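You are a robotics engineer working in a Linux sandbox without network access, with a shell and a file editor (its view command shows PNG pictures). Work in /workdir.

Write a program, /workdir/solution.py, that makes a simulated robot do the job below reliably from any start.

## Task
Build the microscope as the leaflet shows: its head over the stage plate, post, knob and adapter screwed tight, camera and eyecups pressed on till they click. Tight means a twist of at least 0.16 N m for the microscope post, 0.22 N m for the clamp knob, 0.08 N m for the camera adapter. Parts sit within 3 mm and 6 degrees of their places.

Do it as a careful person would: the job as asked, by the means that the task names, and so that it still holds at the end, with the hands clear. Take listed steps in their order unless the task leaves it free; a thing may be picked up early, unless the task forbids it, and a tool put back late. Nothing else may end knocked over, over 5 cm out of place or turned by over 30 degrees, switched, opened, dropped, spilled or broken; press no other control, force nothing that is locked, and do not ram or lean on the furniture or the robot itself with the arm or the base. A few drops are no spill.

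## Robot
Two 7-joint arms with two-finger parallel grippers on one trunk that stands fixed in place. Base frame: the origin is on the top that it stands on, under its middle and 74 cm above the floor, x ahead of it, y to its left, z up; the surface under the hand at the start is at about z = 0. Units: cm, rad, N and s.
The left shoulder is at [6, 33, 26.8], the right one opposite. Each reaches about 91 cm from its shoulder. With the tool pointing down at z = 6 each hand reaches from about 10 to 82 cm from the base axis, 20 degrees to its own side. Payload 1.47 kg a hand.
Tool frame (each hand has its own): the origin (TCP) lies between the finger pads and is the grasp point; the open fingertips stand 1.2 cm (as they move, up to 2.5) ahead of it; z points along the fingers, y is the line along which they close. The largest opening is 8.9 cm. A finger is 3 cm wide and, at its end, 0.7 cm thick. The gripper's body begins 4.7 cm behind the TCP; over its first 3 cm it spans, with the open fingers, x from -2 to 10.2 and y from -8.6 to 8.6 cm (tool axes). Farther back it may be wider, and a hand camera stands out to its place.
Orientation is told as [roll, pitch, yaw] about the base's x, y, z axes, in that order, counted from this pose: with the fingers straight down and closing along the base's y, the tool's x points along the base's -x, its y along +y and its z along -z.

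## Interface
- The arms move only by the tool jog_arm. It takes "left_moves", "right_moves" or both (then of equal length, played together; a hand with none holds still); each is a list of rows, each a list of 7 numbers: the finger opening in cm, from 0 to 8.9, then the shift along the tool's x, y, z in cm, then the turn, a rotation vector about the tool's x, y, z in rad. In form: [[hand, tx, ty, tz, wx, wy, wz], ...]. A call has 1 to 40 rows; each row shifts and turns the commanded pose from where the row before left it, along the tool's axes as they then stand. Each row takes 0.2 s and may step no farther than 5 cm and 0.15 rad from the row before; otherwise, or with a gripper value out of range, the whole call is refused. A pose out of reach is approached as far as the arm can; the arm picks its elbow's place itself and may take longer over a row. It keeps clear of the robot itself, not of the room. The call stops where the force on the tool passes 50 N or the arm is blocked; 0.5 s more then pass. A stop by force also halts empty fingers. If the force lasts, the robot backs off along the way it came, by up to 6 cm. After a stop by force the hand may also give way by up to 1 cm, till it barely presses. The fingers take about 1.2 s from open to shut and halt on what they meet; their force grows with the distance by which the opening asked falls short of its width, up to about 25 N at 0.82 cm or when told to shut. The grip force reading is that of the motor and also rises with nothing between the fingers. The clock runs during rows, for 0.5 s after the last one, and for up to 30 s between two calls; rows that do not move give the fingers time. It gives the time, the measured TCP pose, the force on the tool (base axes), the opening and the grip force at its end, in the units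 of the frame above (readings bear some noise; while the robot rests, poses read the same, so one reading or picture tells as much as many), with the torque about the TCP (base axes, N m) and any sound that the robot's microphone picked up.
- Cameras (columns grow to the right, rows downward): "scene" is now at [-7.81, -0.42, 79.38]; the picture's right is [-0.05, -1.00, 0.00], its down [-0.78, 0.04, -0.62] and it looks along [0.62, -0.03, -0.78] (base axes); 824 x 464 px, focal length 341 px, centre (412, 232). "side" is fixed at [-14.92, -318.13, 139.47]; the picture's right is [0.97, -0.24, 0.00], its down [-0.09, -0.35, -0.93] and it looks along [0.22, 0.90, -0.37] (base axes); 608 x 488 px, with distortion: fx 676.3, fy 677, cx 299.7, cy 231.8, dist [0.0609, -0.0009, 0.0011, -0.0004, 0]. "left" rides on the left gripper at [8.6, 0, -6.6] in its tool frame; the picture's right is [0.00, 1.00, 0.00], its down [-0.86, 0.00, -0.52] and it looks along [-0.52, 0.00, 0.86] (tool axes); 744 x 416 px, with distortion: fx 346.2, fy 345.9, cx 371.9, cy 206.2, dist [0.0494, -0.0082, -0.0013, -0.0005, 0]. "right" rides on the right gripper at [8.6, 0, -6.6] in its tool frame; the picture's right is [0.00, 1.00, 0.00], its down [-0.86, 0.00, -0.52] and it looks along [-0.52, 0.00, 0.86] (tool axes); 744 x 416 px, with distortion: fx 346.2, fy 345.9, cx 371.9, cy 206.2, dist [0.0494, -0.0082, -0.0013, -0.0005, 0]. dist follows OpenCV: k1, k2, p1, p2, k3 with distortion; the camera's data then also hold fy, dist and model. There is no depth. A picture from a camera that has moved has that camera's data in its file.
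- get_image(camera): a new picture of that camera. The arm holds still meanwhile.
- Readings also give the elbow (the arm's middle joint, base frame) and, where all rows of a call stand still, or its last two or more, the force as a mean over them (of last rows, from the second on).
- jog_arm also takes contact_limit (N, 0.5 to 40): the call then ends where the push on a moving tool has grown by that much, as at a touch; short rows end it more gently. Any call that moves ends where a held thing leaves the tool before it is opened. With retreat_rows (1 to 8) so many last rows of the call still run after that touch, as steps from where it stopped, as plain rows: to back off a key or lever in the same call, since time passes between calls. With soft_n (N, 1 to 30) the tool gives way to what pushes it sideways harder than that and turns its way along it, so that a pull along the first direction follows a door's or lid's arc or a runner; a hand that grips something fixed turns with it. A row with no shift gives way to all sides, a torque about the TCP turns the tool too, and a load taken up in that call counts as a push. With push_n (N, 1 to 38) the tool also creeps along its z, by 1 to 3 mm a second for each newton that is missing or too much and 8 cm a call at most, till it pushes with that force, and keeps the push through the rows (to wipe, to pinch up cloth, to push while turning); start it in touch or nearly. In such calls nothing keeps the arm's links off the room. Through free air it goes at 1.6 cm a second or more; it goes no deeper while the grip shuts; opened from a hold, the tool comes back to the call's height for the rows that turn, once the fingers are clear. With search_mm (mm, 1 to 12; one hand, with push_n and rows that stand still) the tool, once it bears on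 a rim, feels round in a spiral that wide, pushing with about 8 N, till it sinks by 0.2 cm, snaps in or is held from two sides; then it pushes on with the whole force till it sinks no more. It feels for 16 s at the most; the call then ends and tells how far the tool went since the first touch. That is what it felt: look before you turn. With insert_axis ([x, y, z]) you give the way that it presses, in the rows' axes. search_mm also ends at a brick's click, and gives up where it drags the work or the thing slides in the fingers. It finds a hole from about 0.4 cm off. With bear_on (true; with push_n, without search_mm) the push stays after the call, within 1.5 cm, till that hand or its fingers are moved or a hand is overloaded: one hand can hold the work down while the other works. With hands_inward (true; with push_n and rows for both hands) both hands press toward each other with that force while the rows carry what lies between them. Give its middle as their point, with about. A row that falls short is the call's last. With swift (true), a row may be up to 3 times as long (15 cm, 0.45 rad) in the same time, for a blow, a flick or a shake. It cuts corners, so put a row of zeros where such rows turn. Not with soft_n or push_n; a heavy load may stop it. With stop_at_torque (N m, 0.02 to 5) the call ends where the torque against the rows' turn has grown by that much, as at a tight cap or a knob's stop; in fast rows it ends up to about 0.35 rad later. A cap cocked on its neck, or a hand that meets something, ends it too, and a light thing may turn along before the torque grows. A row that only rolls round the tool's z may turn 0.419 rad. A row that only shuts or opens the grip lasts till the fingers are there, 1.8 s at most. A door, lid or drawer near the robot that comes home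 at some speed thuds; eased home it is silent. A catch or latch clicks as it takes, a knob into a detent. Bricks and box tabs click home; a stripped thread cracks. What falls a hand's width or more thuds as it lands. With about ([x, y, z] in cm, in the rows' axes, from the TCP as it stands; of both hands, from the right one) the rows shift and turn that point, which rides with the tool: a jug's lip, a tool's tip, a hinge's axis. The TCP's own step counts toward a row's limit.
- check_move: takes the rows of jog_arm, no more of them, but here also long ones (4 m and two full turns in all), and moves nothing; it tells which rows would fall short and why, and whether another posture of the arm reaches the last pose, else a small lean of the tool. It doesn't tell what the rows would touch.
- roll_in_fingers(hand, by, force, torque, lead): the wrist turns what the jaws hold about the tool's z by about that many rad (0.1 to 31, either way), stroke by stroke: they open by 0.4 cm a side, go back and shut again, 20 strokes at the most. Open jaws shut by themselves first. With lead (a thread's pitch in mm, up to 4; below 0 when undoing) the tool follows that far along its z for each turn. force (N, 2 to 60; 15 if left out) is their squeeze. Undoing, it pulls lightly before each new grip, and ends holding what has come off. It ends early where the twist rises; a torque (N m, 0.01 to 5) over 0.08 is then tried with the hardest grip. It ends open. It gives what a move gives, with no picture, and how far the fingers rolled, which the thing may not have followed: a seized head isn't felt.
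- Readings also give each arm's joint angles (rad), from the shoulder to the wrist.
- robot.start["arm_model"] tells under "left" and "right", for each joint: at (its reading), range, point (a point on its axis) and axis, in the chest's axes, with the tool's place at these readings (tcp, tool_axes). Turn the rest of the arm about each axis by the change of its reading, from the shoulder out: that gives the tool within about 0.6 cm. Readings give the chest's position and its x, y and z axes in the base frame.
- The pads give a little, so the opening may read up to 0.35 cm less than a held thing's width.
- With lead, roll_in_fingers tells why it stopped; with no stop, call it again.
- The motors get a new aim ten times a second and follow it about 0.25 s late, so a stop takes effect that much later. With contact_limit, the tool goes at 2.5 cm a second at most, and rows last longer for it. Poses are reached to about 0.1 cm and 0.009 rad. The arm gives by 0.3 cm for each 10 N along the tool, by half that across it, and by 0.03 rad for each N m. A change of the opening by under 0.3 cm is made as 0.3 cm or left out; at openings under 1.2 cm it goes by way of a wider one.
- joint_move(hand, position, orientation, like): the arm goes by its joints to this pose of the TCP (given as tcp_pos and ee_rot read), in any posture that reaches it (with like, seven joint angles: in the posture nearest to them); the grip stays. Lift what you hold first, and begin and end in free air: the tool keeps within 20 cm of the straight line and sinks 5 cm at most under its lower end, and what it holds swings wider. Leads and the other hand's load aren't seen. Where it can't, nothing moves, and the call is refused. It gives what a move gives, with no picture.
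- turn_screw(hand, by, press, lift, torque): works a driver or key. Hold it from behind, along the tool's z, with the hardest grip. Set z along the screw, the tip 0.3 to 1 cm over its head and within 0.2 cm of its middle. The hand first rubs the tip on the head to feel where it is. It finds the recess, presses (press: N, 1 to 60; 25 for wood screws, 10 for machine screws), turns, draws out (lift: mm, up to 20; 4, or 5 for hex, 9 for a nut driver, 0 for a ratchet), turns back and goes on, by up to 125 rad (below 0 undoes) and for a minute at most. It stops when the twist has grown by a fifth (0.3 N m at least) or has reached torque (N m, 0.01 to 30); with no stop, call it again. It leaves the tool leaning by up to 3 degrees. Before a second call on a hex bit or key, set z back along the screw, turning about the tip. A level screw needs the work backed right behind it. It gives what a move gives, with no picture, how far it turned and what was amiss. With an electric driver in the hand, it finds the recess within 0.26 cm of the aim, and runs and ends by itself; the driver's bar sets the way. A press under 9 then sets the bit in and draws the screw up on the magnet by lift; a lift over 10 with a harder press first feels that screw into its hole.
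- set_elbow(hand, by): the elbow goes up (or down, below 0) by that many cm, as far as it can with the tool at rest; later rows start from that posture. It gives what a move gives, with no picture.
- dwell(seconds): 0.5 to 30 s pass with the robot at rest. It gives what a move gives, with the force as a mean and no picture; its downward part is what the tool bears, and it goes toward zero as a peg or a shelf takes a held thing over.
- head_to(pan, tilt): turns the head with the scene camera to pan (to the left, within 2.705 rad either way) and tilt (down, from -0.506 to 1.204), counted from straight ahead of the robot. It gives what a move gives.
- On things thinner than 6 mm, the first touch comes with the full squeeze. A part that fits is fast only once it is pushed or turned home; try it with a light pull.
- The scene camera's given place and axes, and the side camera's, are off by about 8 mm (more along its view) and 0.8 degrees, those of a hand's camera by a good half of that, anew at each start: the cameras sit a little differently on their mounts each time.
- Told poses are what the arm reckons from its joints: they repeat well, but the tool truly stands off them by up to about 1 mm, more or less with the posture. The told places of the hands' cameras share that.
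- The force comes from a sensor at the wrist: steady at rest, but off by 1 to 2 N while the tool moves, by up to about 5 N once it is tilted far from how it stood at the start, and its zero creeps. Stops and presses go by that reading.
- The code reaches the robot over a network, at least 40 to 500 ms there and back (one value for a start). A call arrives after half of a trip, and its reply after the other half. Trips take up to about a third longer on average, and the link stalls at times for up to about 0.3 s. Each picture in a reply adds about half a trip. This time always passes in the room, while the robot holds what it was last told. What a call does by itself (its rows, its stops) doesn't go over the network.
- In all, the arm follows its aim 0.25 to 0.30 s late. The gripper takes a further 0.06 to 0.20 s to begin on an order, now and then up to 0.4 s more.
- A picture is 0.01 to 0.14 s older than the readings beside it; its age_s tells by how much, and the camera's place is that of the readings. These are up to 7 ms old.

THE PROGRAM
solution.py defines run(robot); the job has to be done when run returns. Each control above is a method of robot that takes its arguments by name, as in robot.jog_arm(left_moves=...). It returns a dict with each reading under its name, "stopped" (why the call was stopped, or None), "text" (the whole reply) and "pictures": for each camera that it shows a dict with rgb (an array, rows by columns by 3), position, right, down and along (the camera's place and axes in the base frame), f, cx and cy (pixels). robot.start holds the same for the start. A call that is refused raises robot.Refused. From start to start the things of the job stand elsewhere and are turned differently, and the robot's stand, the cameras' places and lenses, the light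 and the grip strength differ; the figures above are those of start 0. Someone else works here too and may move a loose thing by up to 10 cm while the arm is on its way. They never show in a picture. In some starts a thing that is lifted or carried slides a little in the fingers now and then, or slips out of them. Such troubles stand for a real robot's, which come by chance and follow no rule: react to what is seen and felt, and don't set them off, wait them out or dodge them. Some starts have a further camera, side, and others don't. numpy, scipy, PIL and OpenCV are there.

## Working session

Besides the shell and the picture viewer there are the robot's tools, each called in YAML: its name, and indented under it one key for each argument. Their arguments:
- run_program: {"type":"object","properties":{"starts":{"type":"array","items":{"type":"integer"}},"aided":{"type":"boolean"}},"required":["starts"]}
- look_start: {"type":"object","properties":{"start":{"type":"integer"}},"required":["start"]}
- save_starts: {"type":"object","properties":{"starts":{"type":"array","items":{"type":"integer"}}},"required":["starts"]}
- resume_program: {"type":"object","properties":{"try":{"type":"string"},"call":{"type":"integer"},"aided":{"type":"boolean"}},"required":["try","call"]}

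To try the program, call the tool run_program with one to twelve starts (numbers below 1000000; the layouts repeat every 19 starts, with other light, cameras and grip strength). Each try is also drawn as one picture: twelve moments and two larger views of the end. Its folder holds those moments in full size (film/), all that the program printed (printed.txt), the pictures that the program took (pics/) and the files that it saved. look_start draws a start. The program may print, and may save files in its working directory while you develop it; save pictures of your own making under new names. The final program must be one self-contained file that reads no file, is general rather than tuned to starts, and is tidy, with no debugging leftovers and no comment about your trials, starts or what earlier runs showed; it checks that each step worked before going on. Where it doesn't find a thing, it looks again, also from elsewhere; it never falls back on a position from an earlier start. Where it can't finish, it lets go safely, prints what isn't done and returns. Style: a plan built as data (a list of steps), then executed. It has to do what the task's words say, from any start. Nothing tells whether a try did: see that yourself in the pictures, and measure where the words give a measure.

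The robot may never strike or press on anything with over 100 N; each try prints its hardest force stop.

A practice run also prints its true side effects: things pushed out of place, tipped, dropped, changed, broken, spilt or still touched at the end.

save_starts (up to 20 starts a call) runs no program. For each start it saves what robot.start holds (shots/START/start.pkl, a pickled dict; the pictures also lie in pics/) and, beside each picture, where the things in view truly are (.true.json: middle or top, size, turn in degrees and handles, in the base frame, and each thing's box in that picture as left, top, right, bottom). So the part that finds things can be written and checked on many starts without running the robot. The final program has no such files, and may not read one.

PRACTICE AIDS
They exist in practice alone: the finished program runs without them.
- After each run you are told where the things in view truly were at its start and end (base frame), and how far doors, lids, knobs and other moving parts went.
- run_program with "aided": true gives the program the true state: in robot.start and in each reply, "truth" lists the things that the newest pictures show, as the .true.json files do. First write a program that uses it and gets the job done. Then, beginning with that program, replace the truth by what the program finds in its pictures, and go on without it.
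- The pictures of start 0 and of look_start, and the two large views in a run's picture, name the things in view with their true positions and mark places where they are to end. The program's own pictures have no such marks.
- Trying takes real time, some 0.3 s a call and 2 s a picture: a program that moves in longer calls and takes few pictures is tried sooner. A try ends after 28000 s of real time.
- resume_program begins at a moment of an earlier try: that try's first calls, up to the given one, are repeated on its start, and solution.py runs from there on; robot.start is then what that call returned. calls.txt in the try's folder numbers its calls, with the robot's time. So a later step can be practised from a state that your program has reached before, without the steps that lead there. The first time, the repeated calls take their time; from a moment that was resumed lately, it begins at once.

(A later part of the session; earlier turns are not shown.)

```bash
cd /workdir && cat src/a_geometry.py src/b_parts.py
```

```text
"""Builds the stereo microscope that the leaflet shows, step by step.

Every part has a solid model. The models are fitted to the edges in the hand cameras' pictures, and the
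same solids keep the arms clear of things. Lengths are in cm, angles in rad, poses are 4x4 matrices.
"""
import math
from dataclasses import dataclass
from functools import cache

import cv2
import numpy as np
from scipy.sparse.csgraph import shortest_path
from scipy.spatial.transform import Rotation

# ---------------------------------------------------------------- geometry

PI = math.pi
X, Y, Z = np.eye(3)
TOOL_DOWN = np.diag([-1.0, 1.0, -1.0])


def unit(v):
    v = np.asarray(v, float)
    return v / np.maximum(np.linalg.norm(v, axis=-1, keepdims=True), 1e-12)


def spin(vector):
    return Rotation.from_rotvec(vector).as_matrix()


def spin_vector(matrix):
    return Rotation.from_matrix(matrix).as_rotvec()


def angle_between(a, b):
    return math.acos(float(np.clip(unit(a) @ unit(b), -1, 1)))


def wrapped(angle):
    return (angle + PI) % (2 * PI) - PI


def pose(at=(0, 0, 0), axes=None):
    T = np.eye(4)
    T[:3, 3] = at
    if axes is not None:
        T[:3, :3] = axes
    return T


def turned(vector):
    return pose(axes=spin(vector))


def shifted(T, by):
    return pose(by) @ T


def inverse(T):
    return pose(-T[:3, :3].T @ T[:3, 3], T[:3, :3].T)


def apply(T, points):
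    return np.asarray(points, float) @ T[:3, :3].T + T[:3, 3]


def yaw_of(T):
    return math.atan2(T[1, 0], T[0, 0])


def swing(a, b):
    """The shortest turn that takes direction a to direction b."""
    axis = np.cross(a, b)
    if np.linalg.norm(axis) < 1e-9:
        axis = np.cross(a, X if abs(unit(a)[0]) < 0.9 else Y)
    return spin(unit(axis) * angle_between(a, b))


def between(A, B, share):
    turn = spin_vector(A[:3, :3].T @ B[:3, :3])
    return pose(A[:3, 3] + share * (B[:3, 3] - A[:3, 3]), A[:3, :3] @ spin(share * turn))


def gap(A, B):
    """Distance and angle between two poses."""
    return np.linalg.norm(A[:3, 3] - B[:3, 3]), np.linalg.norm(spin_vector(A[:3, :3].T @ B[:3, :3]))


class Solid:
    """A prism along its own z whose section is a rounded rectangle; hollow where it has a wall."""

    def __init__(self, colour, T, half, corner=0.0, wall=0.0):
        self.colour, self.T, self.half, self.corner, self.wall = colour, T, np.array(half, float), corner, wall
        self.back = inverse(T)
        count = 36 if corner else 4
        angles = np.arange(count) * 2 * PI / count
        self.normals = np.c_[np.cos(angles), np.sin(angles)]
        self.offsets = np.abs(self.normals) @ (self.half[:2] - corner) + corner

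    def outline(self, inset=0.0):
        """The section's corners; corner i lies between side i and side i + 1."""
        sides = np.stack([self.normals, np.roll(self.normals, -1, 0)], 1)
        offsets = np.stack([self.offsets, np.roll(self.offsets, -1)], 1) - inset
        return np.linalg.solve(sides, offsets[..., None])[..., 0]

    def distance(self, points):
        p = np.abs(apply(self.back, points))
        q = p[..., :2] - (self.half[:2] - self.corner)
        side = np.linalg.norm(np.maximum(q, 0), axis=-1) + np.minimum(q.max(-1), 0) - self.corner
        if self.wall:
            side = np.maximum(side, -side - self.wall)
        end = p[..., 2] - self.half[2]
        return np.hypot(np.maximum(side, 0), np.maximum(end, 0)) + np.minimum(np.maximum(side, end), 0)

    def hit(self, eye, rays):
        """How far along each ray the solid is met (inf for a miss), and its outward normal there."""
        o, d = apply(self.back, eye), rays @ self.back[:3, :3].T
        rate = d[:, :2] @ self.normals.T
        rate[np.abs(rate) < 1e-9] = 1e-9
        rise = np.where(np.abs(d[:, 2]) < 1e-9, 1e-9, d[:, 2])
        faces = np.c_[self.normals, np.zeros(len(self.normals))]

        def span(inset):
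            t = (self.offsets - inset - self.normals @ o[:2]) / rate
            enter, leave = np.where(rate < 0, t, -np.inf), np.where(rate > 0, t, np.inf)
            return enter.max(1), leave.min(1), faces[enter.argmax(1)], -faces[leave.argmin(1)]

        enter, leave, normal, _ = span(0.0)
        ends = (np.array([[-1.0], [1.0]]) * self.half[2] - o[2]) / rise
        normal = np.where((ends.min(0) > enter)[:, None], -np.sign(rise)[:, None] * Z, normal)
        enter, leave = np.maximum(enter, ends.min(0)), np.minimum(leave, ends.max(0))
        if self.wall:
            bore_enter, bore_leave, _, bore_normal = span(self.wall)
            hollow = (bore_enter < enter) & (enter < bore_leave)
            enter, normal = np.where(hollow, bore_leave, enter), np.where(hollow[:, None], bore_normal, normal)
        return np.where((enter < leave) & (enter > 0), enter, np.inf), normal @ self.T[:3, :3].T

    def edges(self, eye, spacing):
        """Points on the rims, creases and outlines that an eye may see, and the edges' directions."""
        starts, ends = [], []
        for inset in (0.0, self.wall) if self.wall else (0.0,):
            ring = self.outline(inset)
            for z in (-self.half[2], self.half[2]):
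                rim = np.c_[ring, np.full(len(ring), z)]
                starts.append(rim)
                ends.append(np.roll(rim, -1, 0))
        ring = self.outline()
        if self.corner:
            facing = self.normals @ apply(self.back, eye)[:2] > self.offsets
            ring = ring[facing != np.roll(facing, -1)]
        starts.append(np.c_[ring, np.full(len(ring), -self.half[2])])
        ends.append(np.c_[ring, np.full(len(ring), self.half[2])])
        starts, steps = np.vstack(starts), np.vstack(ends) - np.vstack(starts)
        reach = np.r_[0, np.cumsum(np.linalg.norm(steps, axis=1))]
        marks = np.arange(spacing / 2, reach[-1], spacing)
        i = np.searchsorted(reach, marks) - 1
        points = starts[i] + steps[i] * ((marks - reach[i]) / (reach[i + 1] - reach[i]))[:, None]
        return apply(self.T, points), unit(steps[i]) @ self.T[:3, :3].T

    def moved(self, T):
        return Solid(self.colour, T @ self.T, self.half, self.corner, self.wall)

    def filled(self):
        return Solid(self.colour, self.T, self.half, self.corner)


def block(colour, x, y, z, corner=0.0, wall=0.0, T=np.eye(4)):
    """A solid between the limits x, y and z of the frame T."""
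    limits = np.array([x, y, z], float)
    return Solid(colour, T @ pose(limits.mean(1)), (limits[:, 1] - limits[:, 0]) / 2, corner, wall)


def rod(colour, start, end, radius, bore=0.0):
    """A round solid; start and end are points, or heights on the z axis."""
    start, end = (np.array(p, float) if np.ndim(p) else p * Z for p in (start, end))
    half = (radius, radius, np.linalg.norm(end - start) / 2)
    return Solid(colour, pose((start + end) / 2, swing(Z, end - start)), half, radius, radius - bore if bore else 0.0)


def first_hit(solids, eye, rays):
    """Depth, normal and index of the nearest solid along each ray (index -1 for none)."""
    depth, normal, index = np.full(len(rays), np.inf), np.zeros((len(rays), 3)), np.full(len(rays), -1)
    for i, solid in enumerate(solids):
        to = solid.T[:3, 3] - eye
        near = np.flatnonzero(to @ to - (rays @ to) ** 2 <= solid.half @ solid.half)
        if len(near):
            t, n = solid.hit(eye, rays[near])
            nearer = t < depth[near]
            near = near[nearer]
            depth[near], normal[near], index[near] = t[nearer], n[nearer], i
    return depth, normal, index


# ---------------------------------------------------------------- the kit

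MAT_TOP, MAT_HALF = 0.7, np.array([14.5, 32.0])
BASE_TOP, STUD_X, STAGE_X, SOCKET_Y = 1.6, -7.8, 0.6, 6.4
BRIDGE = pose((3.37, 0, 7.36), spin(Y * PI / 4))
TUBE_Y, TUBE_END = 3.1, 4.87
HOLDERS = ((10.6, -21.5), (10.6, -26.8))
EASEL_FACE = pose((9.2, 0, 0), spin(-Y * 0.47))


def socket(x, y, z):
    return [block('black', (x - a, x + a), (y - b, y + b), (z, z + 1.4)) for a, b in ((0.75, 1.02), (1.02, 0.75))]


# Each model stands on its own z = 0, the way up that it has in the finished microscope.
MODELS = {
    'mat': [block('green', (-14.5, 14.5), (-32, 32), (0, MAT_TOP), 1.0)],
    'fixtures': [*(s for x, y in HOLDERS for s in socket(x, y, MAT_TOP)),
                 *(block('black', (x - 0.45, x + 0.45), (11.3, 15.0), (MAT_TOP, 1.15)) for x in (-6.0, 6.1)),
                 *(block('black', (x - 0.45, x + 0.45), (y, y + 0.5), (MAT_TOP, 1.9))
                   for x in (-6.0, 6.1) for y in (11.3, 14.5))],
    'leaflet': [block('white', (-0.2, 0), (-21, 21), (0, 29.7), T=EASEL_FACE)],
    'base': [block('white', (-11, 11), (-8.5, 8.5), (0, BASE_TOP), 2.25),
             rod('metal', (STUD_X, 0, BASE_TOP), (STUD_X, 0, BASE_TOP + 1.15), 0.45),
             rod('white', (STAGE_X, 0, BASE_TOP), (STAGE_X, 0, BASE_TOP + 0.3), 3.45, 3.05),
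             *socket(STAGE_X, SOCKET_Y, BASE_TOP), *socket(STAGE_X, -SOCKET_Y, BASE_TOP)],
    'stage plate': [rod('black', 0, 0.8, 2.9)],
    'lamp': [block('black', (-0.585, 0.585), (-0.585, 0.585), (0, 3.4)), rod('metal', 3.4, 6.05, 0.25),
             rod('metal', 6.05, (0.55, 0, 7.1), 0.25), rod('metal', (0.55, 0, 7.1), (1.1, 0, 7.3), 0.25),
             rod('blue', (1.44, 0, 6.89), (2.45, 0, 5.65), 0.84)],
    'post': [rod('metal', 0, 16.65, 1.245), rod('metal', 16.65, 18.05, 0.35)],
    'sleeve': [rod('black', 0, 11.0, 1.67, 1.33)],
    'focus arm': [rod('white', 0, 6.0, 1.97, 1.34), block('white', (1.6, 4.88), (-1.9, 1.9), (0, 6.0)),
                  *(rod('black', (3.25, s * 2.2, 3.3), (3.25, s * 3.63, 3.3), 1.6) for s in (-1, 1)),
                  rod('white', (8.42, 0, 0), (8.42, 0, 1.8), 3.39, 2.68)],
    'knob': [rod('red', 0, 1.82, 1.78)],
    'head': [rod('black', 0, 4.0, 2.51), block('white', (-3.4, 3.4), (-2.9, 2.9), (4.0, 8.8), 0.5),
             rod('metal', 8.8, 9.6, 1.08), rod('black', 9.6, 9.61, 0.78),
             block('white', (-1.8, 1.8), (-4.8, 4.8), (-1.5, 1.5), 0.8, T=BRIDGE),
             *(rod('black', *apply(BRIDGE, [(0, y, 1.5), (0, y, TUBE_END)]), 1.52, 1.18) for y in (-TUBE_Y, TUBE_Y))],
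    'adapter': [rod('metal', 0, 2.9, 1.7), rod('metal', 2.9, 3.78, 0.92), rod('black', 3.78, 3.79, 0.69)],
    'camera': [rod('blue', 0, 3.68, 1.97), rod('black', 3.68, 3.8, 1.49)],
    'eyepiece': [rod('metal', 0, 1.8, 1.1), rod('black', 1.8, 3.35, 1.54), rod('white', 3.35, 3.7, 1.54),
                 rod('black', 3.7, 4.37, 1.54), rod('black', 4.37, 4.99, 1.24), rod('blue', 4.99, 5.0, 1.0)],
    'eyecup': [rod('black', 0, 1.47, 1.72, 1.33), rod('metal', 1.47, 1.48, 1.72, 1.33)],
}
ROUND = {'stage plate', 'post', 'sleeve', 'knob', 'adapter', 'camera', 'eyepiece', 'eyecup'}


@cache
def hull_points(kind):
    """The corners of a model's solids."""
    return np.vstack([apply(s.T, np.c_[s.outline(), np.full(len(s.normals), z * s.half[2])])
                      for s in MODELS[kind] for z in (-1, 1)])


@dataclass(eq=False)
class Thing:
    """A thing on the bench with its pose, as last seen; `sunk` is how far it must be drawn along its axis to be free."""
    kind: str
    T: np.ndarray
    built: bool = False
    sunk: float = 0.0

    def solids(self):
        return [s.moved(self.T) for s in MODELS[self.kind]]

    def middle(self):
        points = hull_points(self.kind)
        return apply(self.T, (points.min(0) + points.max(0)) / 2)
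```

```bash
cd /workdir && cat src/c_vision.py src/d_arms.py
```

```text
# ---------------------------------------------------------------- vision

COLOURS = ('black', 'white', 'blue', 'red', 'metal', 'green')
BLACK, WHITE, BLUE, RED, METAL, GREEN = range(len(COLOURS))


def ramp(value, low, high):
    return np.clip((value - low) / (high - low), 0, 1)


class View:
    """One picture with its camera. `mount` corrects the camera's told pose; `white` is its reading of white."""

    def __init__(self, picture, mount=np.eye(4), white=(180.0, 180.0, 180.0)):
        u, _, v = np.linalg.svd(np.array([picture['right'], picture['down'], picture['along']], float).T)
        self.told = pose(picture['position'], u @ v)
        self.focal = np.array([picture['f'], picture.get('fy', picture['f'])], float)
        self.centre = np.array([picture['cx'], picture['cy']], float)
        self.distortion = np.array(picture.get('dist', [0.0] * 5), float)
        self.raw = np.asarray(picture['rgb'])[..., :3]
        self.size = np.array(self.raw.shape[1::-1])
        self.tool, self.screens = None, []
        self.set_mount(mount)
        self.set_white(white)

    def set_mount(self, mount):
        self.T = self.told @ mount
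        self.eye = self.T[:3, 3]

    def set_white(self, white):
        self.rgb = cv2.GaussianBlur(self.raw.astype(np.float32), (0, 0), 0.6) / np.float32(white)
        r, g, b = cv2.split(cv2.GaussianBlur(self.rgb, (0, 0), 0.7))
        light = (r + g + b) / 3
        green = ramp((g - np.maximum(r, b)) / (g + 0.1), 0.07, 0.17)
        blue = ramp((b - np.maximum(r, g)) / (b + 0.1), 0.10, 0.22)
        red = ramp((r - np.maximum(g, b)) / (r + 0.1), 0.2, 0.35)
        grey = (1 - green) * (1 - blue) * (1 - red)
        sand = ramp((r + g - 2 * b) / (r + g + 0.2), 0.035, 0.07)
        black = grey * (1 - ramp(light, 0.33, 0.48)) * (1 - sand * ramp(light, 0.15, 0.3))
        white = grey * ramp(light, 0.25, 0.45) * (1 - sand)
        metal = ramp(light, 0.1, 0.25) * (1 - blue) * (1 - red) * (1 - 0.7 * green) * (1 - 0.7 * sand)
        self.colour = np.stack([black, white, blue, red, metal, green])

    def project(self, points, T=None):
        p = apply(inverse(self.T if T is None else T), points)
        depth = np.maximum(p[..., 2], 1e-3)
        x, y = np.clip(p[..., 0] / depth, -1.6, 1.6), np.clip(p[..., 1] / depth, -1.6, 1.6)
        k1, k2, p1, p2, k3 = self.distortion
        rr = x * x + y * y
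        gain = 1 + rr * (k1 + rr * (k2 + rr * k3))
        bent = [x * gain + 2 * p1 * x * y + p2 * (rr + 2 * x * x), y * gain + p1 * (rr + 2 * y * y) + 2 * p2 * x * y]
        return np.stack(bent, -1) * self.focal + self.centre

    def rays(self, pixels):
        K = np.array([[self.focal[0], 0, self.centre[0]], [0, self.focal[1], self.centre[1]], [0, 0, 1]])
        flat = cv2.undistortPoints(np.asarray(pixels, float).reshape(-1, 1, 2), K, self.distortion).reshape(-1, 2)
        return unit(np.c_[flat, np.ones(len(flat))]) @ self.T[:3, :3].T

    def on_level(self, pixels, z):
        rays = self.rays(pixels)
        return self.eye + rays * ((z - self.eye[2]) / rays[:, 2])[:, None]

    def inside(self, pixels, margin=3):
        return ((pixels > margin) & (pixels < self.size - 1 - margin)).all(-1)

    def read(self, image, pixels):
        """Interpolated values of an image at a two-dimensional array of pixels."""
        grid = pixels.astype(np.float32) - np.float32(0.5)
        return cv2.remap(image, grid[..., 0], grid[..., 1], cv2.INTER_LINEAR, borderMode=cv2.BORDER_REPLICATE)


class Outline:
    """The edges of a model at pose T that one view can see, with the colour due on each side (-1: background)."""

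    def __init__(self, view, solids, T, others=(), pitch=3.0):
        self.view = view
        eye = apply(inverse(T), view.eye)
        pixel = np.linalg.norm(eye) / view.focal[0]
        found = [s.edges(eye, pitch * pixel) for s in solids]
        points, along = (np.vstack([f[k] for f in found]) for k in (0, 1))
        owner = np.concatenate([np.full(len(f[0]), i) for i, f in enumerate(found)])
        depth, rays = np.linalg.norm(points - eye, axis=1), unit(points - eye)
        across = unit(np.cross(rays, along))
        keep = view.inside(view.project(apply(T, points))) & (np.abs((rays * along).sum(1)) < 0.97)
        colours = np.array([COLOURS.index(s.colour) for s in solids] + [-1])
        screens = [s.moved(inverse(T)) for s in [*view.screens, *others]]
        sides = []
        for sign in (-1, 1):
            sides.append(first_hit(solids, eye, unit(rays + sign * across * 0.7 / view.focal[0])))
            keep &= first_hit(screens, eye, unit(rays + sign * across * 3.0 / view.focal[0]))[0] > depth - 0.3
        (t0, n0, i0), (t1, n1, i1) = sides
        keep &= np.maximum(t0, t1) > depth - 0.1
        keep &= (i0 == owner) | (i1 == owner)
        same = colours[i0] == colours[i1]
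        keep &= ~same | ((n0 * n1).sum(1) < 0.8)
        self.points, self.across, self.owner = points[keep], across[keep], owner[keep]
        self.sides = np.c_[colours[i0], colours[i1]][keep]
        self.trust = np.where(same, 0.4, 1.0)[keep]

    def locate(self, T, camera=None):
        """The edge points' pixels and the unit normals there."""
        at = self.view.project(apply(T, self.points), camera)
        return at, unit(self.view.project(apply(T, self.points + 0.01 * self.across), camera) - at)

    def profile(self, T, reach):
        """Steps along each normal, the contrast there, and how well an edge there suits the model (0 to 1)."""
        view = self.view
        self.at, self.normal = self.locate(T)
        steps = np.arange(-reach - 2, reach + 2.1, 0.5)
        line = self.at[:, None] + steps[:, None] * self.normal[:, None]
        sideways = (self.normal[:, ::-1] * [1, -1])[:, None]
        rgb = sum(view.read(view.rgb, line + k * sideways) for k in (-1, 0, 1)) / 3
        rise = rgb[:, 6:-2] - rgb[:, 2:-6]
        contrast = np.sqrt((rise ** 2).mean(-1))
        light = np.minimum(rgb[:, 8:].mean(-1), rgb[:, :-8].mean(-1))
        suits = 1 - np.exp(-np.maximum(contrast - 0.008, 0) / (0.025 + 0.07 * light))
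        shares = {c: view.read(view.colour[c], line) for c in np.unique(self.sides) if c >= 0}
        for side, (own, other) in enumerate(((slice(None, -8), slice(8, None)), (slice(8, None), slice(None, -8)))):
            for c, share in shares.items():
                rows = self.sides[:, side] == c
                suits[rows] *= 0.2 + 0.8 * share[rows, own]
                rows &= self.sides[:, 1 - side] != c
                if c == BLACK:
                    suits[rows] *= np.where(rise[rows].mean(-1) * (1 - 2 * side) > 0, 1.0, 0.2)
                if c != METAL:
                    suits[rows] *= 1 - 0.6 * share[rows, other]
        return steps[4:-4], contrast, suits

    def search(self, T, reach):
        """Finds up to three likely edges within `reach` pixels of each point."""
        steps, contrast, suits = self.profile(T, reach + 0.5)
        before, middle, after = contrast[:, :-2], contrast[:, 1:-1], contrast[:, 2:]
        worth = np.where((middle >= before) & (middle > after), suits[:, 1:-1], 0)
        offset = steps[1:-1] + 0.25 * (before - after) / np.minimum(before - 2 * middle + after, -1e-6)
        best = np.argsort(-worth, 1)[:, :3]
        self.offsets, self.worth = np.take_along_axis(offset, best, 1), np.take_along_axis(worth, best, 1)

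    def slip(self, T, camera=None):
        """How far each point has moved along its normal since the search."""
        return ((self.view.project(apply(T, self.points), camera) - self.at) * self.normal).sum(1)

    def match(self, slip, spread):
        """Each point's miss from its likeliest edge, and the weight that it deserves."""
        miss = self.offsets - slip[:, None]
        weight = self.worth * np.exp(-0.5 * (miss / spread) ** 2)
        best = weight.argmax(1)[:, None]
        return np.take_along_axis(miss, best, 1)[:, 0], np.take_along_axis(weight, best, 1)[:, 0] * self.trust


def nudged(T, by):
    """T shifted by by[:3] and turned by by[3:], in its own axes."""
    return T @ pose(by[:3], spin(by[3:]))


def settle(outlines, slips, spread, prior, start=None):
    """The parameters for which slips(parameters), a list with one array an outline, meets the found edges.

    `prior` holds the parameters' likely sizes. Returns them with their covariance.
    """
    count = len(prior)
    values = np.zeros(count) if start is None else start
    base = slips(values)
    jacobian = np.stack([np.concatenate(slips(values + 1e-4 * e)) - np.concatenate(base) for e in np.eye(count)], 1) / 1e-4
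    for _ in range(5):
        miss, weight = map(np.concatenate, zip(*(o.match(s, spread) for o, s in zip(outlines, slips(values)))))
        weighted = jacobian.T * weight
        information = weighted @ jacobian + np.diag(1 / prior ** 2)
        values = values + np.linalg.solve(information, weighted @ miss - values / prior ** 2)
    return values, np.linalg.inv(information)


def outlines_of(views, solids, T, others=()):
    return [o for o in (Outline(view, solids, T, others) for view in views) if len(o.points) >= 12]


def support(outlines, slips):
    """The share of the model's visible edges that lie on edges in the pictures; small solids count for more."""
    owner = np.concatenate([o.owner for o in outlines])
    matched = np.bincount(owner, np.concatenate([o.match(slip, 1.0)[1] for o, slip in zip(outlines, slips)]))
    due = np.bincount(owner, np.concatenate([o.trust for o in outlines]))
    return (matched / np.sqrt(due + 3)).sum() / (1 + (due / np.sqrt(due + 3)).sum())


def fit(views, solids, T, prior, others=(), reaches=(6, 3, 2)):
    """Moves a model from pose T until its edges meet those in the views.

    `prior` tells how far T may be off: along and about the axes of T, or as a 6 x n matrix whose columns are
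    the motions that are free. Returns the pose and its support.
    """
    freedom = np.diag(prior) if np.ndim(prior) == 1 else np.asarray(prior)
    values, strength = np.zeros(freedom.shape[1]), 0.0
    for reach in reaches:
        now = nudged(T, freedom @ values)
        outlines = outlines_of(views, solids, now, others)
        if not outlines:
            return now, 0.0
        for outline in outlines:
            outline.search(now, reach)

        def slips(trial):
            return [o.slip(nudged(T, freedom @ trial)) for o in outlines]

        values, _ = settle(outlines, slips, max(0.7, reach / 2.5), np.full(len(values), 0.5), values)
        strength = support(outlines, slips(values))
    return nudged(T, freedom @ values), strength


class Chart:
    """The colours of several views laid onto level planes over a piece of the bench, to seek models in."""

    def __init__(self, views, low, high, cell=0.25, ground=lambda xy: 0.0):
        self.views, self.low, self.cell = views, np.array(low, float), cell
        self.grid = np.stack(np.meshgrid(*(np.arange(a, b, cell) for a, b in zip(low, high)), indexing='ij'), -1)
        self.ground = np.broadcast_to(ground(self.grid), self.grid.shape[:2])
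        self.masks, self.levels = [self.unscreened(view) for view in views], {}

    @staticmethod
    def unscreened(view):
        u, v = np.meshgrid(np.arange(2, view.size[0], 4), np.arange(2, view.size[1], 4))
        free = first_hit(view.screens, view.eye, view.rays(np.stack([u, v], -1)))[2].reshape(u.shape) < 0
        return cv2.resize(cv2.erode(free.astype(np.float32), np.ones((3, 3))), tuple(view.size))

    def level(self, z):
        """Each colour's share at height z over the ground; where no view sees, all are zero."""
        if z not in self.levels:
            points = np.dstack([self.grid, self.ground + z])
            total, count = np.zeros((len(COLOURS), *self.ground.shape), np.float32), 0.05
            for view, mask in zip(self.views, self.masks):
                pixels = view.project(points)
                sharpness = (25 / np.linalg.norm(points - view.eye, axis=-1)) ** 3
                weight = (view.inside(pixels) * view.read(mask, pixels) * sharpness).astype(np.float32)
                total += np.stack([view.read(share, pixels) for share in view.colour]) * weight
                count = count + weight
            self.levels[z] = total / count
        return self.levels[z]

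    def probes(self, solids):
        """Points on a model's top with their colours, and points around it that should lack them."""
        corners = np.vstack([s.T[:3, 3] + sign * np.abs(s.T[:3, :3]) @ s.half for s in solids for sign in (-1, 1)])
        low, high = corners.min(0)[:2], corners.max(0)[:2]
        pitch = max(0.22, math.sqrt(np.prod(high - low)) / 16)
        flat = np.stack(np.meshgrid(*(np.arange(a - 3 * pitch, b + 3 * pitch, pitch) for a, b in zip(low, high))), -1)
        flat = flat.reshape(-1, 2)
        depth, _, index = first_hit(solids, 1e4 * Z, unit(np.c_[flat, np.full(len(flat), -1e4)]))
        on = index >= 0
        apart = np.linalg.norm(flat[:, None] - flat[on], axis=-1)
        nearest = np.flatnonzero(on)[apart.argmin(1)]
        around = (apart.min(1) > 1.3 * pitch) & (apart.min(1) < 3.1 * pitch)
        colours = np.array([COLOURS.index(s.colour) for s in solids])[index[nearest]]
        weights = np.where(on, 1 / np.sqrt(np.bincount(index[on]) + 1)[index[nearest]], 0)
        weights = weights / weights.sum() - 0.6 * around / around.sum()
        used = weights != 0
        return flat[used], np.round(2 * (1e4 - depth[nearest]))[used] / 2, colours[used], weights[used]

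    def seek(self, solids, yaws=(0.0,), count=4, apart=2.0, allowed=True):
        """The likeliest places of a model that rests on the ground, as (score, pose)."""
        flat, heights, colours, weights = self.probes(solids)
        pad = int(np.linalg.norm(flat, axis=1).max() / self.cell) + 2
        rows, columns = self.ground.shape
        padded = {key: np.pad(self.level(key[0])[key[1]], pad) for key in set(zip(heights, colours))}
        best, best_yaw = np.full((rows, columns), -1.0), np.zeros((rows, columns))
        for yaw in yaws:
            score = np.zeros((rows, columns), np.float32)
            cells = np.round(flat @ spin(Z * yaw)[:2, :2].T / self.cell).astype(int) + pad
            for (i, j), z, colour, weight in zip(cells, heights, colours, weights):
                score += np.float32(weight) * padded[z, colour][i:i + rows, j:j + columns]
            best_yaw[score > best] = yaw
            best = np.maximum(best, score)
        best, found = np.where(allowed, best, -1), []
        for _ in range(count):
            cell = np.unravel_index(best.argmax(), best.shape)
            found.append((best[cell], pose((*self.grid[cell], self.ground[cell]), spin(Z * best_yaw[cell]))))
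            best[np.linalg.norm(self.grid - self.grid[cell], axis=-1) < apart] = -1
        return found

# ---------------------------------------------------------------- arms and hands

CAMERA_MOUNT = pose((8.6, 0, -6.6), np.array([[0, 1, 0], [-0.8556, 0, -0.5176], [-0.5176, 0, 0.8556]]).T)
WIDE_OPEN = 8.9
ARM_ROOM = 1.0


class Trouble(Exception):
    """A move or a check did not come out as it should."""


class Dropped(Trouble):
    """The held part has left the fingers."""


def fingertip(opening):
    """How far the fingertips stand ahead of the TCP; they swing on links 5.5 cm long."""
    return math.sqrt(5.5 ** 2 - (opening / 2 - 0.893) ** 2) - 3.0


def finger_solids(opening):
    """What the fingers hide from their own camera, in the tool's frame."""
    tip, half = fingertip(opening), opening / 2
    return [block('black', (-1.55, 1.55), sorted((s * (half - 0.03), s * (half + thick))), (tip - back, tip - front))
            for s in (-1, 1) for thick, front, back in ((0.75, -0.05, 1.3), (1.35, 1.2, 3.6), (3.0, 3.6, 7.0))]


def gripper_balls(opening):
    """Rows of x, y, z and radius that fill the gripper, in the tool's frame."""
    tip, half = fingertip(opening), opening / 2
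    balls = [(9.1, 0, -7.9, 2.0), (6.6, 0, -10.1, 0.8), (5, 0, -11.2, 0.8), (0, 0, -6.7, 2.1), (0, 0, -17, 4.0)]
    for s in (-1, 1):
        balls += [(x, s * (half + 0.33), tip - back, 0.33)
                  for x in np.linspace(-1.2, 1.2, 5) for back in (0.3, 0.9, 1.5, 2.2, 2.9, 3.5)]
        balls += [(x, s * (half + 0.7), tip - back, 0.6) for x in (-0.8, 0, 0.8) for back in (1.8, 2.7, 3.6)]
        balls += [(x, s * (half + 1.1), tip - back, 0.9) for x in (-0.7, 0.7) for back in (4.4, 5.8)]
        balls += [(0, s * (half + out), tip - back, 1.0) for out, back in ((2.1, 5.4), (3.1, 6.3), (4.2, 7.1))]
        balls += [(x, s * y, -5.4, 0.85) for x in (-1.2, 1.2) for y in (0.7, 2.3, 4.0)]
        balls += [(0, s * 3, -6.8, 2.2), (0, s * 2.2, -10, 3.1), (0, s * 1.5, -13.5, 3.8), (0, s * 4.2, -16.8, 1.3),
                  (-4.3, s * 0.9, -9.7, 2.3)]
    return np.array(balls)


@cache
def model_balls(kind):
    """Small balls on a model's rims and along its solids."""
    balls = []
    for s in MODELS[kind]:
        radius = min(0.4, s.half.min())
        if radius > 0.05:
            ring = s.outline(radius)[::3 if s.corner else 1]
            for z in np.linspace(-1, 1, 2 + int(s.half[2])) * (s.half[2] - radius):
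                balls.append(np.c_[apply(s.T, np.c_[ring, np.full(len(ring), z)]), np.full(len(ring), radius)])
    return np.vstack(balls)


def carried(balls, poses):
    """The balls' middles for each of the poses."""
    return balls[:, :3] @ poses[:, :3, :3].transpose(0, 2, 1) + poses[:, None, :3, 3]


def clearance(solids, points, radii, enough=3.0):
    """For each row of balls, the smallest gap to any solid, or `enough` if that is less."""
    gaps = np.full(len(points), enough)
    low, high = (points - radii[:, None]).min(1), (points + radii[:, None]).max(1)
    for solid in solids:
        middle, reach = solid.T[:3, 3], np.abs(solid.T[:3, :3]) @ solid.half
        rows = np.maximum(low - middle - reach, middle - reach - high).max(1) < np.maximum(gaps, 0)
        if rows.any():
            gaps[rows] = np.minimum(gaps[rows], (solid.distance(points[rows]) - radii).min(1))
    return gaps


class Arm:
    """The kinematics and the bulk of one arm."""

    def __init__(self, start, side):
        model = start['arm_model'][side]
        chest = pose(start['chest position'], np.array(start['chest axes']).T)
        self.at, self.limits = np.array(model['at']), np.array(model['range'])
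        self.points, self.axes = apply(chest, model['point']), unit(np.array(model['axis']) @ chest[:3, :3].T)
        self.rest = chest @ pose(model['tcp'], np.array(model['tool_axes']).T)
        self.cross = np.array([np.cross(axis, np.eye(3)).T for axis in self.axes])
        P, A, down = self.points, self.axes, self.rest[:3, 2]
        upper, fore = unit(P[2] - P[1]), A[4] * np.sign(A[4] @ (P[4] - P[3]))
        runs = [(0, P[1] - 22 * Z, P[1], 6.3), (1, P[1] - 8 * A[1], P[1] + 4 * A[1], 5.8),
                (1, P[1] - 7 * A[1], P[1] + 14 * upper, 5.5), (2, P[1] + 14 * upper, P[1] + 21 * upper, 5.3),
                (2, P[3] - 6 * A[3], P[3] + 6 * A[3], 5.5), (3, P[4] - 33 * fore - 5 * A[3], P[4] - 26 * fore, 5.5),
                (3, P[4] - 26 * fore, P[4] - 14 * fore, 4.8), (4, P[4] - 13 * fore, P[4] - 6 * fore - 5.5 * A[5], 4.4),
                (4, P[4] - 6 * A[5], P[4] + A[5], 4.4), (5, P[4], P[6] - 9.7 * down, 4.5),
                (5, P[6] - 11 * down, P[6] - 4 * down, 4.3)]
        balls = [(link, *(a + share * (b - a)), radius) for link, a, b, radius in runs for share in (0, 0.33, 0.67, 1)]
        self.links, self.balls = np.array(balls)[:, 0].astype(int), np.array(balls)[:, 1:]

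    def frames(self, joints):
        """How each link has moved from its pose at the start, for each row of joint angles."""
        turn = (np.atleast_2d(joints) - self.at)[..., None, None]
        own = np.tile(np.eye(4), (len(turn), 7, 1, 1))
        own[..., :3, :3] += np.sin(turn) * self.cross + (1 - np.cos(turn)) * (self.cross @ self.cross)
        own[..., :3, 3] = self.points - np.einsum('nkij,kj->nki', own[..., :3, :3], self.points)
        for k in range(1, 7):
            own[:, k] = own[:, k - 1] @ own[:, k]
        return own

    def tools(self, joints):
        return self.frames(joints)[:, 6] @ self.rest

    def bulk(self, joints):
        frames = self.frames(joints)[:, self.links]
        return np.einsum('nmij,mj->nmi', frames[..., :3, :3], self.balls[:, :3]) + frames[..., :3, 3]

    def solve(self, tools, seeds=None):
        """Joint angles with the elbow up for each tool pose, and whether they reach it."""
        if seeds is None:
            wrist = tools[:, :3, 3] - 22 * tools[:, :3, 2] - self.points[1]
            joints = np.tile([0, 0.3, 0, 1.6, 0, 1.2, 0], (len(tools), 1))
            joints[:, 0] = np.arctan2(wrist[:, 1], wrist[:, 0]) * np.sign(self.axes[0, 2])
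            now = self.tools(joints)[:, :3, :3]
            twist = now.transpose(0, 2, 1) @ tools[:, :3, :3]
            roll = np.arctan2(twist[:, 1, 0] - twist[:, 0, 1], twist[:, 0, 0] + twist[:, 1, 1])
            joints[:, 6] = roll * np.sign(self.axes[6] @ self.rest[:3, 2])
        else:
            joints = np.array(np.broadcast_to(seeds, (len(tools), 7)))
        error, busy = np.zeros(len(tools)), np.arange(len(tools))
        for _ in range(30):
            frames = self.frames(joints[busy])
            now = frames[:, 6] @ self.rest
            axes = np.einsum('nkij,kj->nki', frames[..., :3, :3], self.axes)
            points = np.einsum('nkij,kj->nki', frames[..., :3, :3], self.points) + frames[..., :3, 3]
            jacobian = np.concatenate([np.cross(axes, now[:, None, :3, 3] - points) / 20, axes], 2)
            jacobian[:, 2] = 0
            miss = np.c_[(tools[busy, :3, 3] - now[:, :3, 3]) / 20,
                         spin_vector(tools[busy, :3, :3] @ now[:, :3, :3].transpose(0, 2, 1))]
            normal = jacobian.transpose(0, 2, 1) @ jacobian + 1e-3 * np.eye(6)
            step = (jacobian @ np.linalg.solve(normal, miss[..., None]))[..., 0]
            joints[busy] += step / np.maximum(1, np.abs(step).max(1, keepdims=True) / 0.5)
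            joints[busy, 3] = np.clip(joints[busy, 3], 0.55, 2.9)
            error[busy] = np.linalg.norm(miss, axis=1)
            busy = busy[error[busy] > 2e-4]
            if not len(busy):
                break
        if seeds is None:
            joints[:, [4, 6]] = wrapped(joints[:, [4, 6]])
        within = ((joints > self.limits[:, 0] + 0.08) & (joints < self.limits[:, 1] - 0.08)).all(1)
        return joints, within & (error < 2e-3)


class Hand:
    """One arm's gripper and camera. `readings` is shared by both hands and holds the robot's latest reply."""

    def __init__(self, robot, side, readings):
        self.robot, self.side, self.readings = robot, side, readings
        self.arm = Arm(robot.start, side)
        self.outward = 1 if side == 'left' else -1
        self.mount, self.white = np.eye(4), np.full(3, 180.0)
        self.correction = np.eye(4)
        self.opening, self.spread = WIDE_OPEN, 0.0
        self.load, self.grip, self.load_width = None, None, 0.0

    def reading(self, name):
        return np.array(self.readings[f'{self.side}_{name}'], float)

    @property
    def joints(self):
        return self.reading('joint angles')

    @property
    def width(self):
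        return float(np.clip(self.reading('grip_width'), 0, WIDE_OPEN))

    @property
    def told(self):
        return pose(self.reading('tcp_pos'), Rotation.from_euler('xyz', self.reading('ee_rot')).as_matrix() @ TOOL_DOWN)

    @property
    def T(self):
        """The tool's pose in the frame that this hand's camera measures in."""
        return self.correction @ self.told

    def call(self, control, **arguments):
        try:
            reply = getattr(self.robot, control)(**arguments)
        except self.robot.Refused as refusal:
            raise Trouble(f'{control} was refused: {refusal}') from refusal
        self.readings.update(reply)
        return reply

    def check_load(self):
        if self.load and self.width < self.load_width - 0.6:
            raise Dropped(f'the {self.load.kind} has slipped out of the fingers')

    def look(self):
        picture = self.robot.get_image(camera=self.side)['pictures'][self.side]
        view = View(picture, self.mount, self.white)
        view.tool = view.told @ inverse(CAMERA_MOUNT)
        view.screens = [s.moved(view.tool) for s in finger_solids(self.width)]
        self.correction = view.tool @ inverse(self.told)
        return view

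    def rows(self, way, stride=2.5, here=None):
        """The rows of jog_arm that take the tool straight through the poses of `way`."""
        rows, here = [], self.T if here is None else here
        for goal in way:
            distance, angle = gap(here, goal)
            count = max(1, math.ceil(max(distance / stride, angle / min(0.12, 0.1 * stride))))
            stops = [between(here, goal, k / count) for k in range(count + 1)]
            for a, b in zip(stops, stops[1:]):
                step = inverse(a) @ b
                rows.append([self.opening, *map(float, step[:3, 3]), *map(float, spin_vector(step[:3, :3]))])
            here = goal
        return rows

    def jog(self, rows, **options):
        """Plays rows; returns why they were stopped, or None."""
        for first in range(0, len(rows), 40):
            stopped = self.call('jog_arm', **{f'{self.side}_moves': rows[first:first + 40]}, **options)['stopped']
            self.check_load()
            if stopped:
                return stopped
        return None

    def move(self, *way, stride=2.5, **options):
        return self.jog(self.rows(way, stride), **options)

    def still(self, count=1):
        return [[self.opening, 0, 0, 0, 0, 0, 0]] * count

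    def press(self, direction, force, rows=3, **options):
        """Creeps along a direction of the base frame until the tool pushes with the force."""
        return self.jog(self.still(rows), push_n=force, insert_axis=(self.T[:3, :3].T @ direction).tolist(), **options)

    def set_opening(self, opening):
        if abs(opening - self.opening) > 0.05:
            self.opening = float(opening)
            self.jog(self.still())

    def swing_to(self, joints):
        """Goes by the joints to a posture; returns why it was stopped, or None."""
        tool = self.arm.tools(joints)[0]
        angles = Rotation.from_matrix(tool[:3, :3] @ TOOL_DOWN).as_euler('xyz')
        self.correction = np.eye(4)
        reply = self.call('joint_move', hand=self.side, position=tool[:3, 3].tolist(), orientation=angles.tolist(),
                          like=[float(q) for q in joints])
        self.check_load()
        return reply['stopped']
```

```bash
cd /workdir && cat src/e_bench.py src/f_survey.py
```

```text
# ---------------------------------------------------------------- the bench and ways across it

WALL_FROM_MAT = 58.0
TRAVEL_ROOM = 2.0


class Bench:
    """What is known to stand on the bench and around it, and where the hands can go."""

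    def __init__(self, hands):
        self.hands, self.things, self.room, self.unseen = hands, [], [], []
        self.built = {}

    def set_room(self, mat):
        """The bench top, the head camera's mast, and the wall with its switch box to the left of the mat."""
        self.room = [block('white', (-30, 120), (-120, 120), (-20, 0)), block('black', (-25, 1), (-5, 5), (0, 90)),
                     block('white', (-110, 100), (WALL_FROM_MAT, 90), (0, 120), T=mat),
                     block('white', (-27, 25), (WALL_FROM_MAT - 5, 90), (36, 70), T=mat)]

    def all(self, kind):
        return [thing for thing in self.things if thing.kind == kind]

    def one(self, kind):
        return self.all(kind)[0]

    def loose(self, kind=None):
        return [thing for thing in self.things if thing.kind in GRIPS and not thing.built and kind in (None, thing.kind)]

    def other(self, hand):
        return self.hands[self.hands[0] is hand]

    def solids(self, but=()):
        loads = [hand.load for hand in self.hands]
        return [s for thing in self.things if thing not in but and thing not in loads for s in thing.solids()]

    def ground(self, xy):
        """The height of what a small thing would rest on at xy: the bench, the mat or the base."""
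        points, height = np.concatenate([xy, np.zeros_like(xy[..., :1])], -1), 0.0
        for kind, half, top in (('mat', MAT_HALF, MAT_TOP), ('base', (11, 8.5), MAT_TOP + BASE_TOP)):
            for thing in self.all(kind):
                height = np.where((np.abs(apply(inverse(thing.T), points)[..., :2]) < half).all(-1), top, height)
        return height

    def gripper_room(self, tools, opening, but=(), extra=()):
        balls = gripper_balls(opening)
        solids = [*self.solids(but), *extra, *self.room, *self.unseen]
        return clearance(solids, carried(balls, tools), balls[:, 3])

    def load_room(self, kind, poses, but=()):
        balls = model_balls(kind)
        return clearance([*self.solids(but), *self.room, *self.unseen], carried(balls, poses), balls[:, 3])

    def arm_room(self, hand, joints):
        """How clear the links are of the room, of their own pedestal and of things, beyond a margin."""
        arm = hand.arm
        moving, bulk = arm.links > 0, arm.bulk(joints)
        room = clearance([*self.solids(), *self.room, *self.unseen], bulk[:, moving], arm.balls[moving, 3], 6.0)
        pedestal = rod('white', arm.points[1] * (1, 1, 0), arm.points[1] + 4 * Z, 9.0)
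        balls = gripper_balls(WIDE_OPEN)
        own = clearance([pedestal], carried(balls, arm.tools(joints)), balls[:, 3], 6.0)
        return np.minimum(room, own) - ARM_ROOM

    def mutual_room(self, hand, joints):
        """How clear this arm is of the other one, beyond a margin."""
        other, balls = self.other(hand), gripper_balls(WIDE_OPEN)
        balls = np.vstack([balls[balls[:, 3] >= 1], [(0, y, 0, 2.5) for y in (-4, 0, 4)]])
        mine, theirs = (np.concatenate([h.arm.bulk(q), carried(balls, h.arm.tools(q))], 1)
                        for h, q in ((hand, joints), (other, other.joints)))
        radii = np.r_[hand.arm.balls[:, 3], balls[:, 3]]
        gaps = np.linalg.norm(mine[:, :, None] - theirs[0], axis=-1) - radii[:, None] - radii
        return gaps.min((1, 2)) - 3.0

    def travel_room(self, hand, joints):
        """How clear the arm, the gripper and its load are of everything, in each posture."""
        tools = hand.arm.tools(joints)
        room = np.minimum(self.gripper_room(tools, hand.width), self.mutual_room(hand, joints))
        room = np.minimum(room, self.arm_room(hand, joints) + 1.0)
        if hand.load:
            room = np.minimum(room, self.load_room(hand.load.kind, tools @ inverse(hand.grip)))
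        return room

    def route(self, hand, goal, gain):
        """Postures through which the joints can go straight to the posture `goal` and touch nothing.

        Where an end is tight, the room must grow by `gain` for each cm away from it.
        """
        start, arm = hand.joints, hand.arm
        ends = np.array([start, goal])
        tools = arm.tools(ends)
        lifts = [(0, 0, 8), (0, 0, 16), (-6, 0, 14), (-10, 0, 24), (0, 0, 26)]
        raised, reached = arm.solve(np.array([shifted(T, lift) for T in tools for lift in lifts]),
                                    np.repeat(ends, len(lifts), 0))
        high = [[share * start[0] + (1 - share) * goal[0], -0.1, 0, 1.7, 0, 1.5, roll]
                for share in (0, 0.5, 1) for roll in (start[6], goal[6])]
        nodes = np.vstack([ends, raised[reached], high])
        end_room = np.minimum(self.travel_room(hand, ends) - 0.3, TRAVEL_ROOM)
        cost = np.linalg.norm((nodes[:, None] - nodes) * (1.5, 1.5, 1, 1.2, 0.6, 0.6, 0.3), axis=-1) + 0.3
        passed = set()

        def passable(i, j):
            count = 3 + int(np.abs((nodes[j] - nodes[i]) * (2, 2, 1, 1.5, 1, 1, 0.5)).sum() / 0.06)
            postures = np.linspace(nodes[i], nodes[j], count)
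            away = np.linalg.norm(arm.tools(postures)[:, None, :3, 3] - tools[:, :3, 3], axis=-1)
            wanted = np.minimum((end_room + gain * np.maximum(away - 1, 0)).min(1), TRAVEL_ROOM)
            return (self.travel_room(hand, postures) >= wanted).all()

        while True:
            lengths, previous = shortest_path(np.where(np.isfinite(cost), cost, 0), indices=0, return_predecessors=True)
            if not np.isfinite(lengths[1]):
                return None
            path = [1]
            while path[0]:
                path.insert(0, previous[path[0]])
            for i, j in zip(path, path[1:]):
                if (i, j) not in passed and not passable(i, j):
                    cost[i, j] = cost[j, i] = np.inf
                    break
                passed.add((i, j))
            else:
                return nodes[path]

    def travel(self, hand, goal):
        """Takes a hand to the posture `goal`; False, with no move, where there is no way."""
        routes = (self.route(hand, goal, gain) for gain in (0.25, 0.03))
        route = next((route for route in routes if route is not None), None)
        if route is None:
            return False
        for a, b in zip(route, route[1:]):
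            hops = math.ceil(np.abs((b - a) * (1, 1, 1, 1, 0.8, 0.8, 0.3)).max() / 0.9)
            for posture in np.linspace(a, b, hops + 1)[1:]:
                stopped = hand.swing_to(posture)
                if stopped:
                    raise Trouble(stopped)
        return True

    def postures(self, hand, tools, seeds=None):
        """Joint angles for each tool pose and how awkward they are; inf where the arm can't take the pose."""
        q, reached = hand.arm.solve(tools, seeds)
        room = self.arm_room(hand, q)
        cost = (ramp(room, 3, 0) + 2 * ramp(q[:, 3], 1.1, 0.55) + 3 * ramp(np.abs(q[:, 5]), 0.6, 0.15)
                + 2 * ramp(np.abs(q[:, [4, 6]]), 2.3, 3.0).sum(1) + 0.3 * np.abs(q[:, 4]) + 0.1 * np.abs(q[:, 6]))
        return q, np.where(reached & (room > 0), cost, np.inf)

    def go_to_any(self, hand, tools, costs=0.0):
        """Takes a hand to the handiest of several tool poses; returns its index, or None if none can be reached."""
        tools = np.asarray(tools)
        joints, cost = self.postures(hand, tools)
        cost = cost + costs + 0.25 * np.abs(joints - hand.joints).sum(1)
        cost[self.travel_room(hand, joints) < TRAVEL_ROOM] = np.inf
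        for index in np.argsort(cost)[:6]:
            if np.isfinite(cost[index]) and self.travel(hand, joints[index]):
                return index
        return None

    def park(self, hand):
        """Takes a hand up and out to its own side, unless it is there."""
        place = np.array([33.0, min(42.0, self.one('mat').T[1, 3] + 38) if hand.outward > 0 else -50.0, 42.0])
        if np.linalg.norm(hand.T[:3, 3] - place) > 3:
            tools = [pose(place, spin(Z * yaw) @ TOOL_DOWN) for yaw in np.arange(8) * PI / 4]
            if self.go_to_any(hand, tools) is None:
                raise Trouble(f'the {hand.side} hand finds no way aside')

    def give_way_to(self, hand):
        self.park(self.other(hand))


def vantage(target, distance, heading, dip):
    """The tool pose from which the hand's camera looks at a target along a heading, dipped below the level."""
    along = spin(Z * heading) @ spin(Y * dip) @ X
    right = spin(Z * heading) @ Y
    return pose(target - distance * along, np.c_[right, np.cross(along, right), along]) @ inverse(CAMERA_MOUNT)

# ---------------------------------------------------------------- finding things

MAT_COLOUR = np.array([0.425, 0.68, 0.535])


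def white_of(views):
    """How a camera reads white, judged by the green mat, since white itself may be overexposed."""
    rgb = np.vstack([view.raw[::2, ::2].reshape(-1, 3) for view in views]).astype(float)
    green = (rgb[:, 1] > 1.25 * rgb[:, 0]) & (rgb[:, 1] > 1.08 * rgb[:, 2]) & (rgb[:, 1] > 30)
    return np.percentile(rgb[green], 80, axis=0) / MAT_COLOUR if green.sum() > 200 else np.percentile(rgb, 90, axis=0)


def seek_base(views, low, high, cell):
    """The rough pose of the white base on its green mat, with a score."""
    pattern = [block('green', (-14, 14), (-16, 16), (0, MAT_TOP)), *(s.moved(pose(Z * MAT_TOP)) for s in MODELS['base'])]
    score, T = Chart(views, low, high, cell).seek(pattern, np.arange(-0.3, 0.31, 0.05), 1)[0]
    return score, shifted(T, Z * MAT_TOP)


def calibrate(hand, views, base):
    """Finds how the hand's camera really sits, and the base's pose, from views of the base."""
    hand.white = white_of(views)
    for view in views:
        view.set_white(hand.white)
    base = seek_base(views, base[:2, 3] - 20, base[:2, 3] + 20, 0.3)[1]
    prior = np.array([0.4, 0.4, 0.4, 0.01, 0.01, 0.01, 1, 1, 0.05, 1e-3, 1e-3, 0.03])
    values, strength = np.zeros(12), 0.0
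    for reach in (14, 9, 5, 3, 2):
        outlines = outlines_of(views, MODELS['base'], nudged(base, values[6:]))
        for outline in outlines:
            outline.search(nudged(base, values[6:]), reach)

        def slips(trial):
            return [o.slip(nudged(base, trial[6:]), nudged(o.view.told, trial[:6])) for o in outlines]

        values, _ = settle(outlines, slips, max(0.7, reach / 2), prior / 2, values)
        strength = support(outlines, slips(values))
        hand.mount = nudged(np.eye(4), values[:6])
        for view in views:
            view.set_mount(hand.mount)
    return nudged(base, values[6:]), strength


def resting(kind, axes):
    """The pose at the origin in which a model that is turned by `axes` stands on z = 0."""
    points = hull_points(kind) @ np.transpose(axes)
    return pose(-np.r_[(points.min(0) + points.max(0))[:2] / 2, points[:, 2].min()], axes)


def usual_rests(kind):
    """How a part lies when it is laid out."""
    if kind == 'lamp':
        return [resting(kind, spin(X * s * PI / 2 - s * X * 0.04)) for s in (-1, 1)]
    if kind == 'post':
        return [shifted(resting(kind, spin(Y * PI / 2)), Z * 0.45)]
    return [resting(kind, np.eye(3))]


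def staging_rests(kind):
    """How a part may be put down for a new grip."""
    return usual_rests(kind) if kind == 'lamp' else [resting(kind, np.eye(3))]


def fallen_rests(kind):
    """How a part may lie after a fall."""
    if kind == 'lamp':
        return usual_rests(kind)
    turns = [0 * X, Y * PI / 2] + ([] if kind in ('sleeve', 'stage plate') else [Y * PI])
    turns += [] if kind in ROUND else [-Y * PI / 2, X * PI / 2, -X * PI / 2]
    return [resting(kind, spin(turn)) for turn in turns]


def freedom_on_ground(kind, T, shift, lift, tilt, turn):
    """The motions of a part at rest that a fit may use, as columns in the part's own axes."""
    back, middle = T[:3, :3].T, Thing(kind, np.eye(4)).middle()
    columns = [np.r_[back @ v, 0, 0, 0] for v in (X * shift, Y * shift, Z * lift)]
    for v in (X * tilt, Y * tilt, Z * turn):
        about = back @ v * ((1, 1, 0) if kind in ROUND else 1)
        columns.append(np.r_[np.cross(middle, about), about])
    return np.transpose(columns)


def fit_on_ground(bench, views, kind, T, others, reaches=(6, 3, 2), shift=0.6):
    """Fits a part that rests near pose T; it may lean where the ground under it isn't level."""
    heights = bench.ground(apply(T, hull_points(kind))[:, :2] + np.array([(0.6, 0.6), (-0.6, -0.6)])[:, None])
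    lift, tilt = (0.5, 0.3) if np.ptp(heights) else (0.15, 0.04)
    return fit(views, MODELS[kind], T, freedom_on_ground(kind, T, shift, lift, tilt, 0.2), others, reaches)


def overlap(a, b):
    """How deep two things reach into each other, their hollows counted as filled."""
    return max(-clearance([s.filled() for s in two.solids()], carried(model_balls(one.kind), one.T[None]),
                          model_balls(one.kind)[:, 3])[0] for one, two in ((a, b), (b, a)))


def hidden_share(view, thing, others=()):
    """How much of a thing lies outside a view or behind the fingers or other solids."""
    points = apply(thing.T, hull_points(thing.kind)[::5])
    depth = first_hit([*view.screens, *others], view.eye, unit(points - view.eye))[0]
    return np.mean(~view.inside(view.project(points), 10) | (depth < np.linalg.norm(points - view.eye, axis=1) - 0.5))


def best_views(views, thing, others, count=3):
    """The views that show a thing nearest and most fully."""
    return sorted(views, key=lambda view: np.linalg.norm(thing.middle() - view.eye)
                  * (1 + 4 * hidden_share(view, thing, others)))[:count]


def seek_part(bench, chart, kind, rests, known, count=4):
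    """How well a part is seen at its likeliest place that no known thing takes up, and its fitted pose there."""
    found = []
    for rest in rests:
        solids = [s.moved(rest) for s in MODELS[kind]]
        upright = kind in ROUND and abs(rest[2, 2]) > 0.9
        for score, T in chart.seek(solids, [0.0] if upright else np.arange(36) * PI / 18, 3 * count):
            if all(overlap(Thing(kind, T @ rest), other) < 0.8 for other in known):
                found.append((score, T @ rest))
    others, fitted = [s for thing in known for s in thing.solids()], []
    for score, T in sorted(found, key=lambda f: -f[0])[:count]:
        views = best_views(chart.views, Thing(kind, T), others)
        T, strength = fit_on_ground(bench, views, kind, T, others)
        fitted.append((strength * max(score, 0) ** 0.5 * (1.15 if T[2, 2] > 0.8 else 1), strength, T))
    return max(fitted, key=lambda f: f[0], default=(0, 0.0, None))[1:]


def find_leaflet(views, mat):
    """The easel's pose behind the mat, or None."""
    chart = Chart(views, (5, -55), (mat[0, 3] - 5, 50), 0.6)
    behind = chart.grid[..., 0] < mat[0, 3] - 23.5
    fits = [fit(views, MODELS['leaflet'], T, freedom_on_ground('leaflet', T, 3, 0.01, 0.001, 0.1), (), (20, 10, 5, 2))
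            for _, T in chart.seek(MODELS['leaflet'], np.arange(-0.5, 0.51, 0.035), 4, 3, behind)]
    T, strength = max(fits, key=lambda f: f[1])
    return T if strength > 0.18 else None
```

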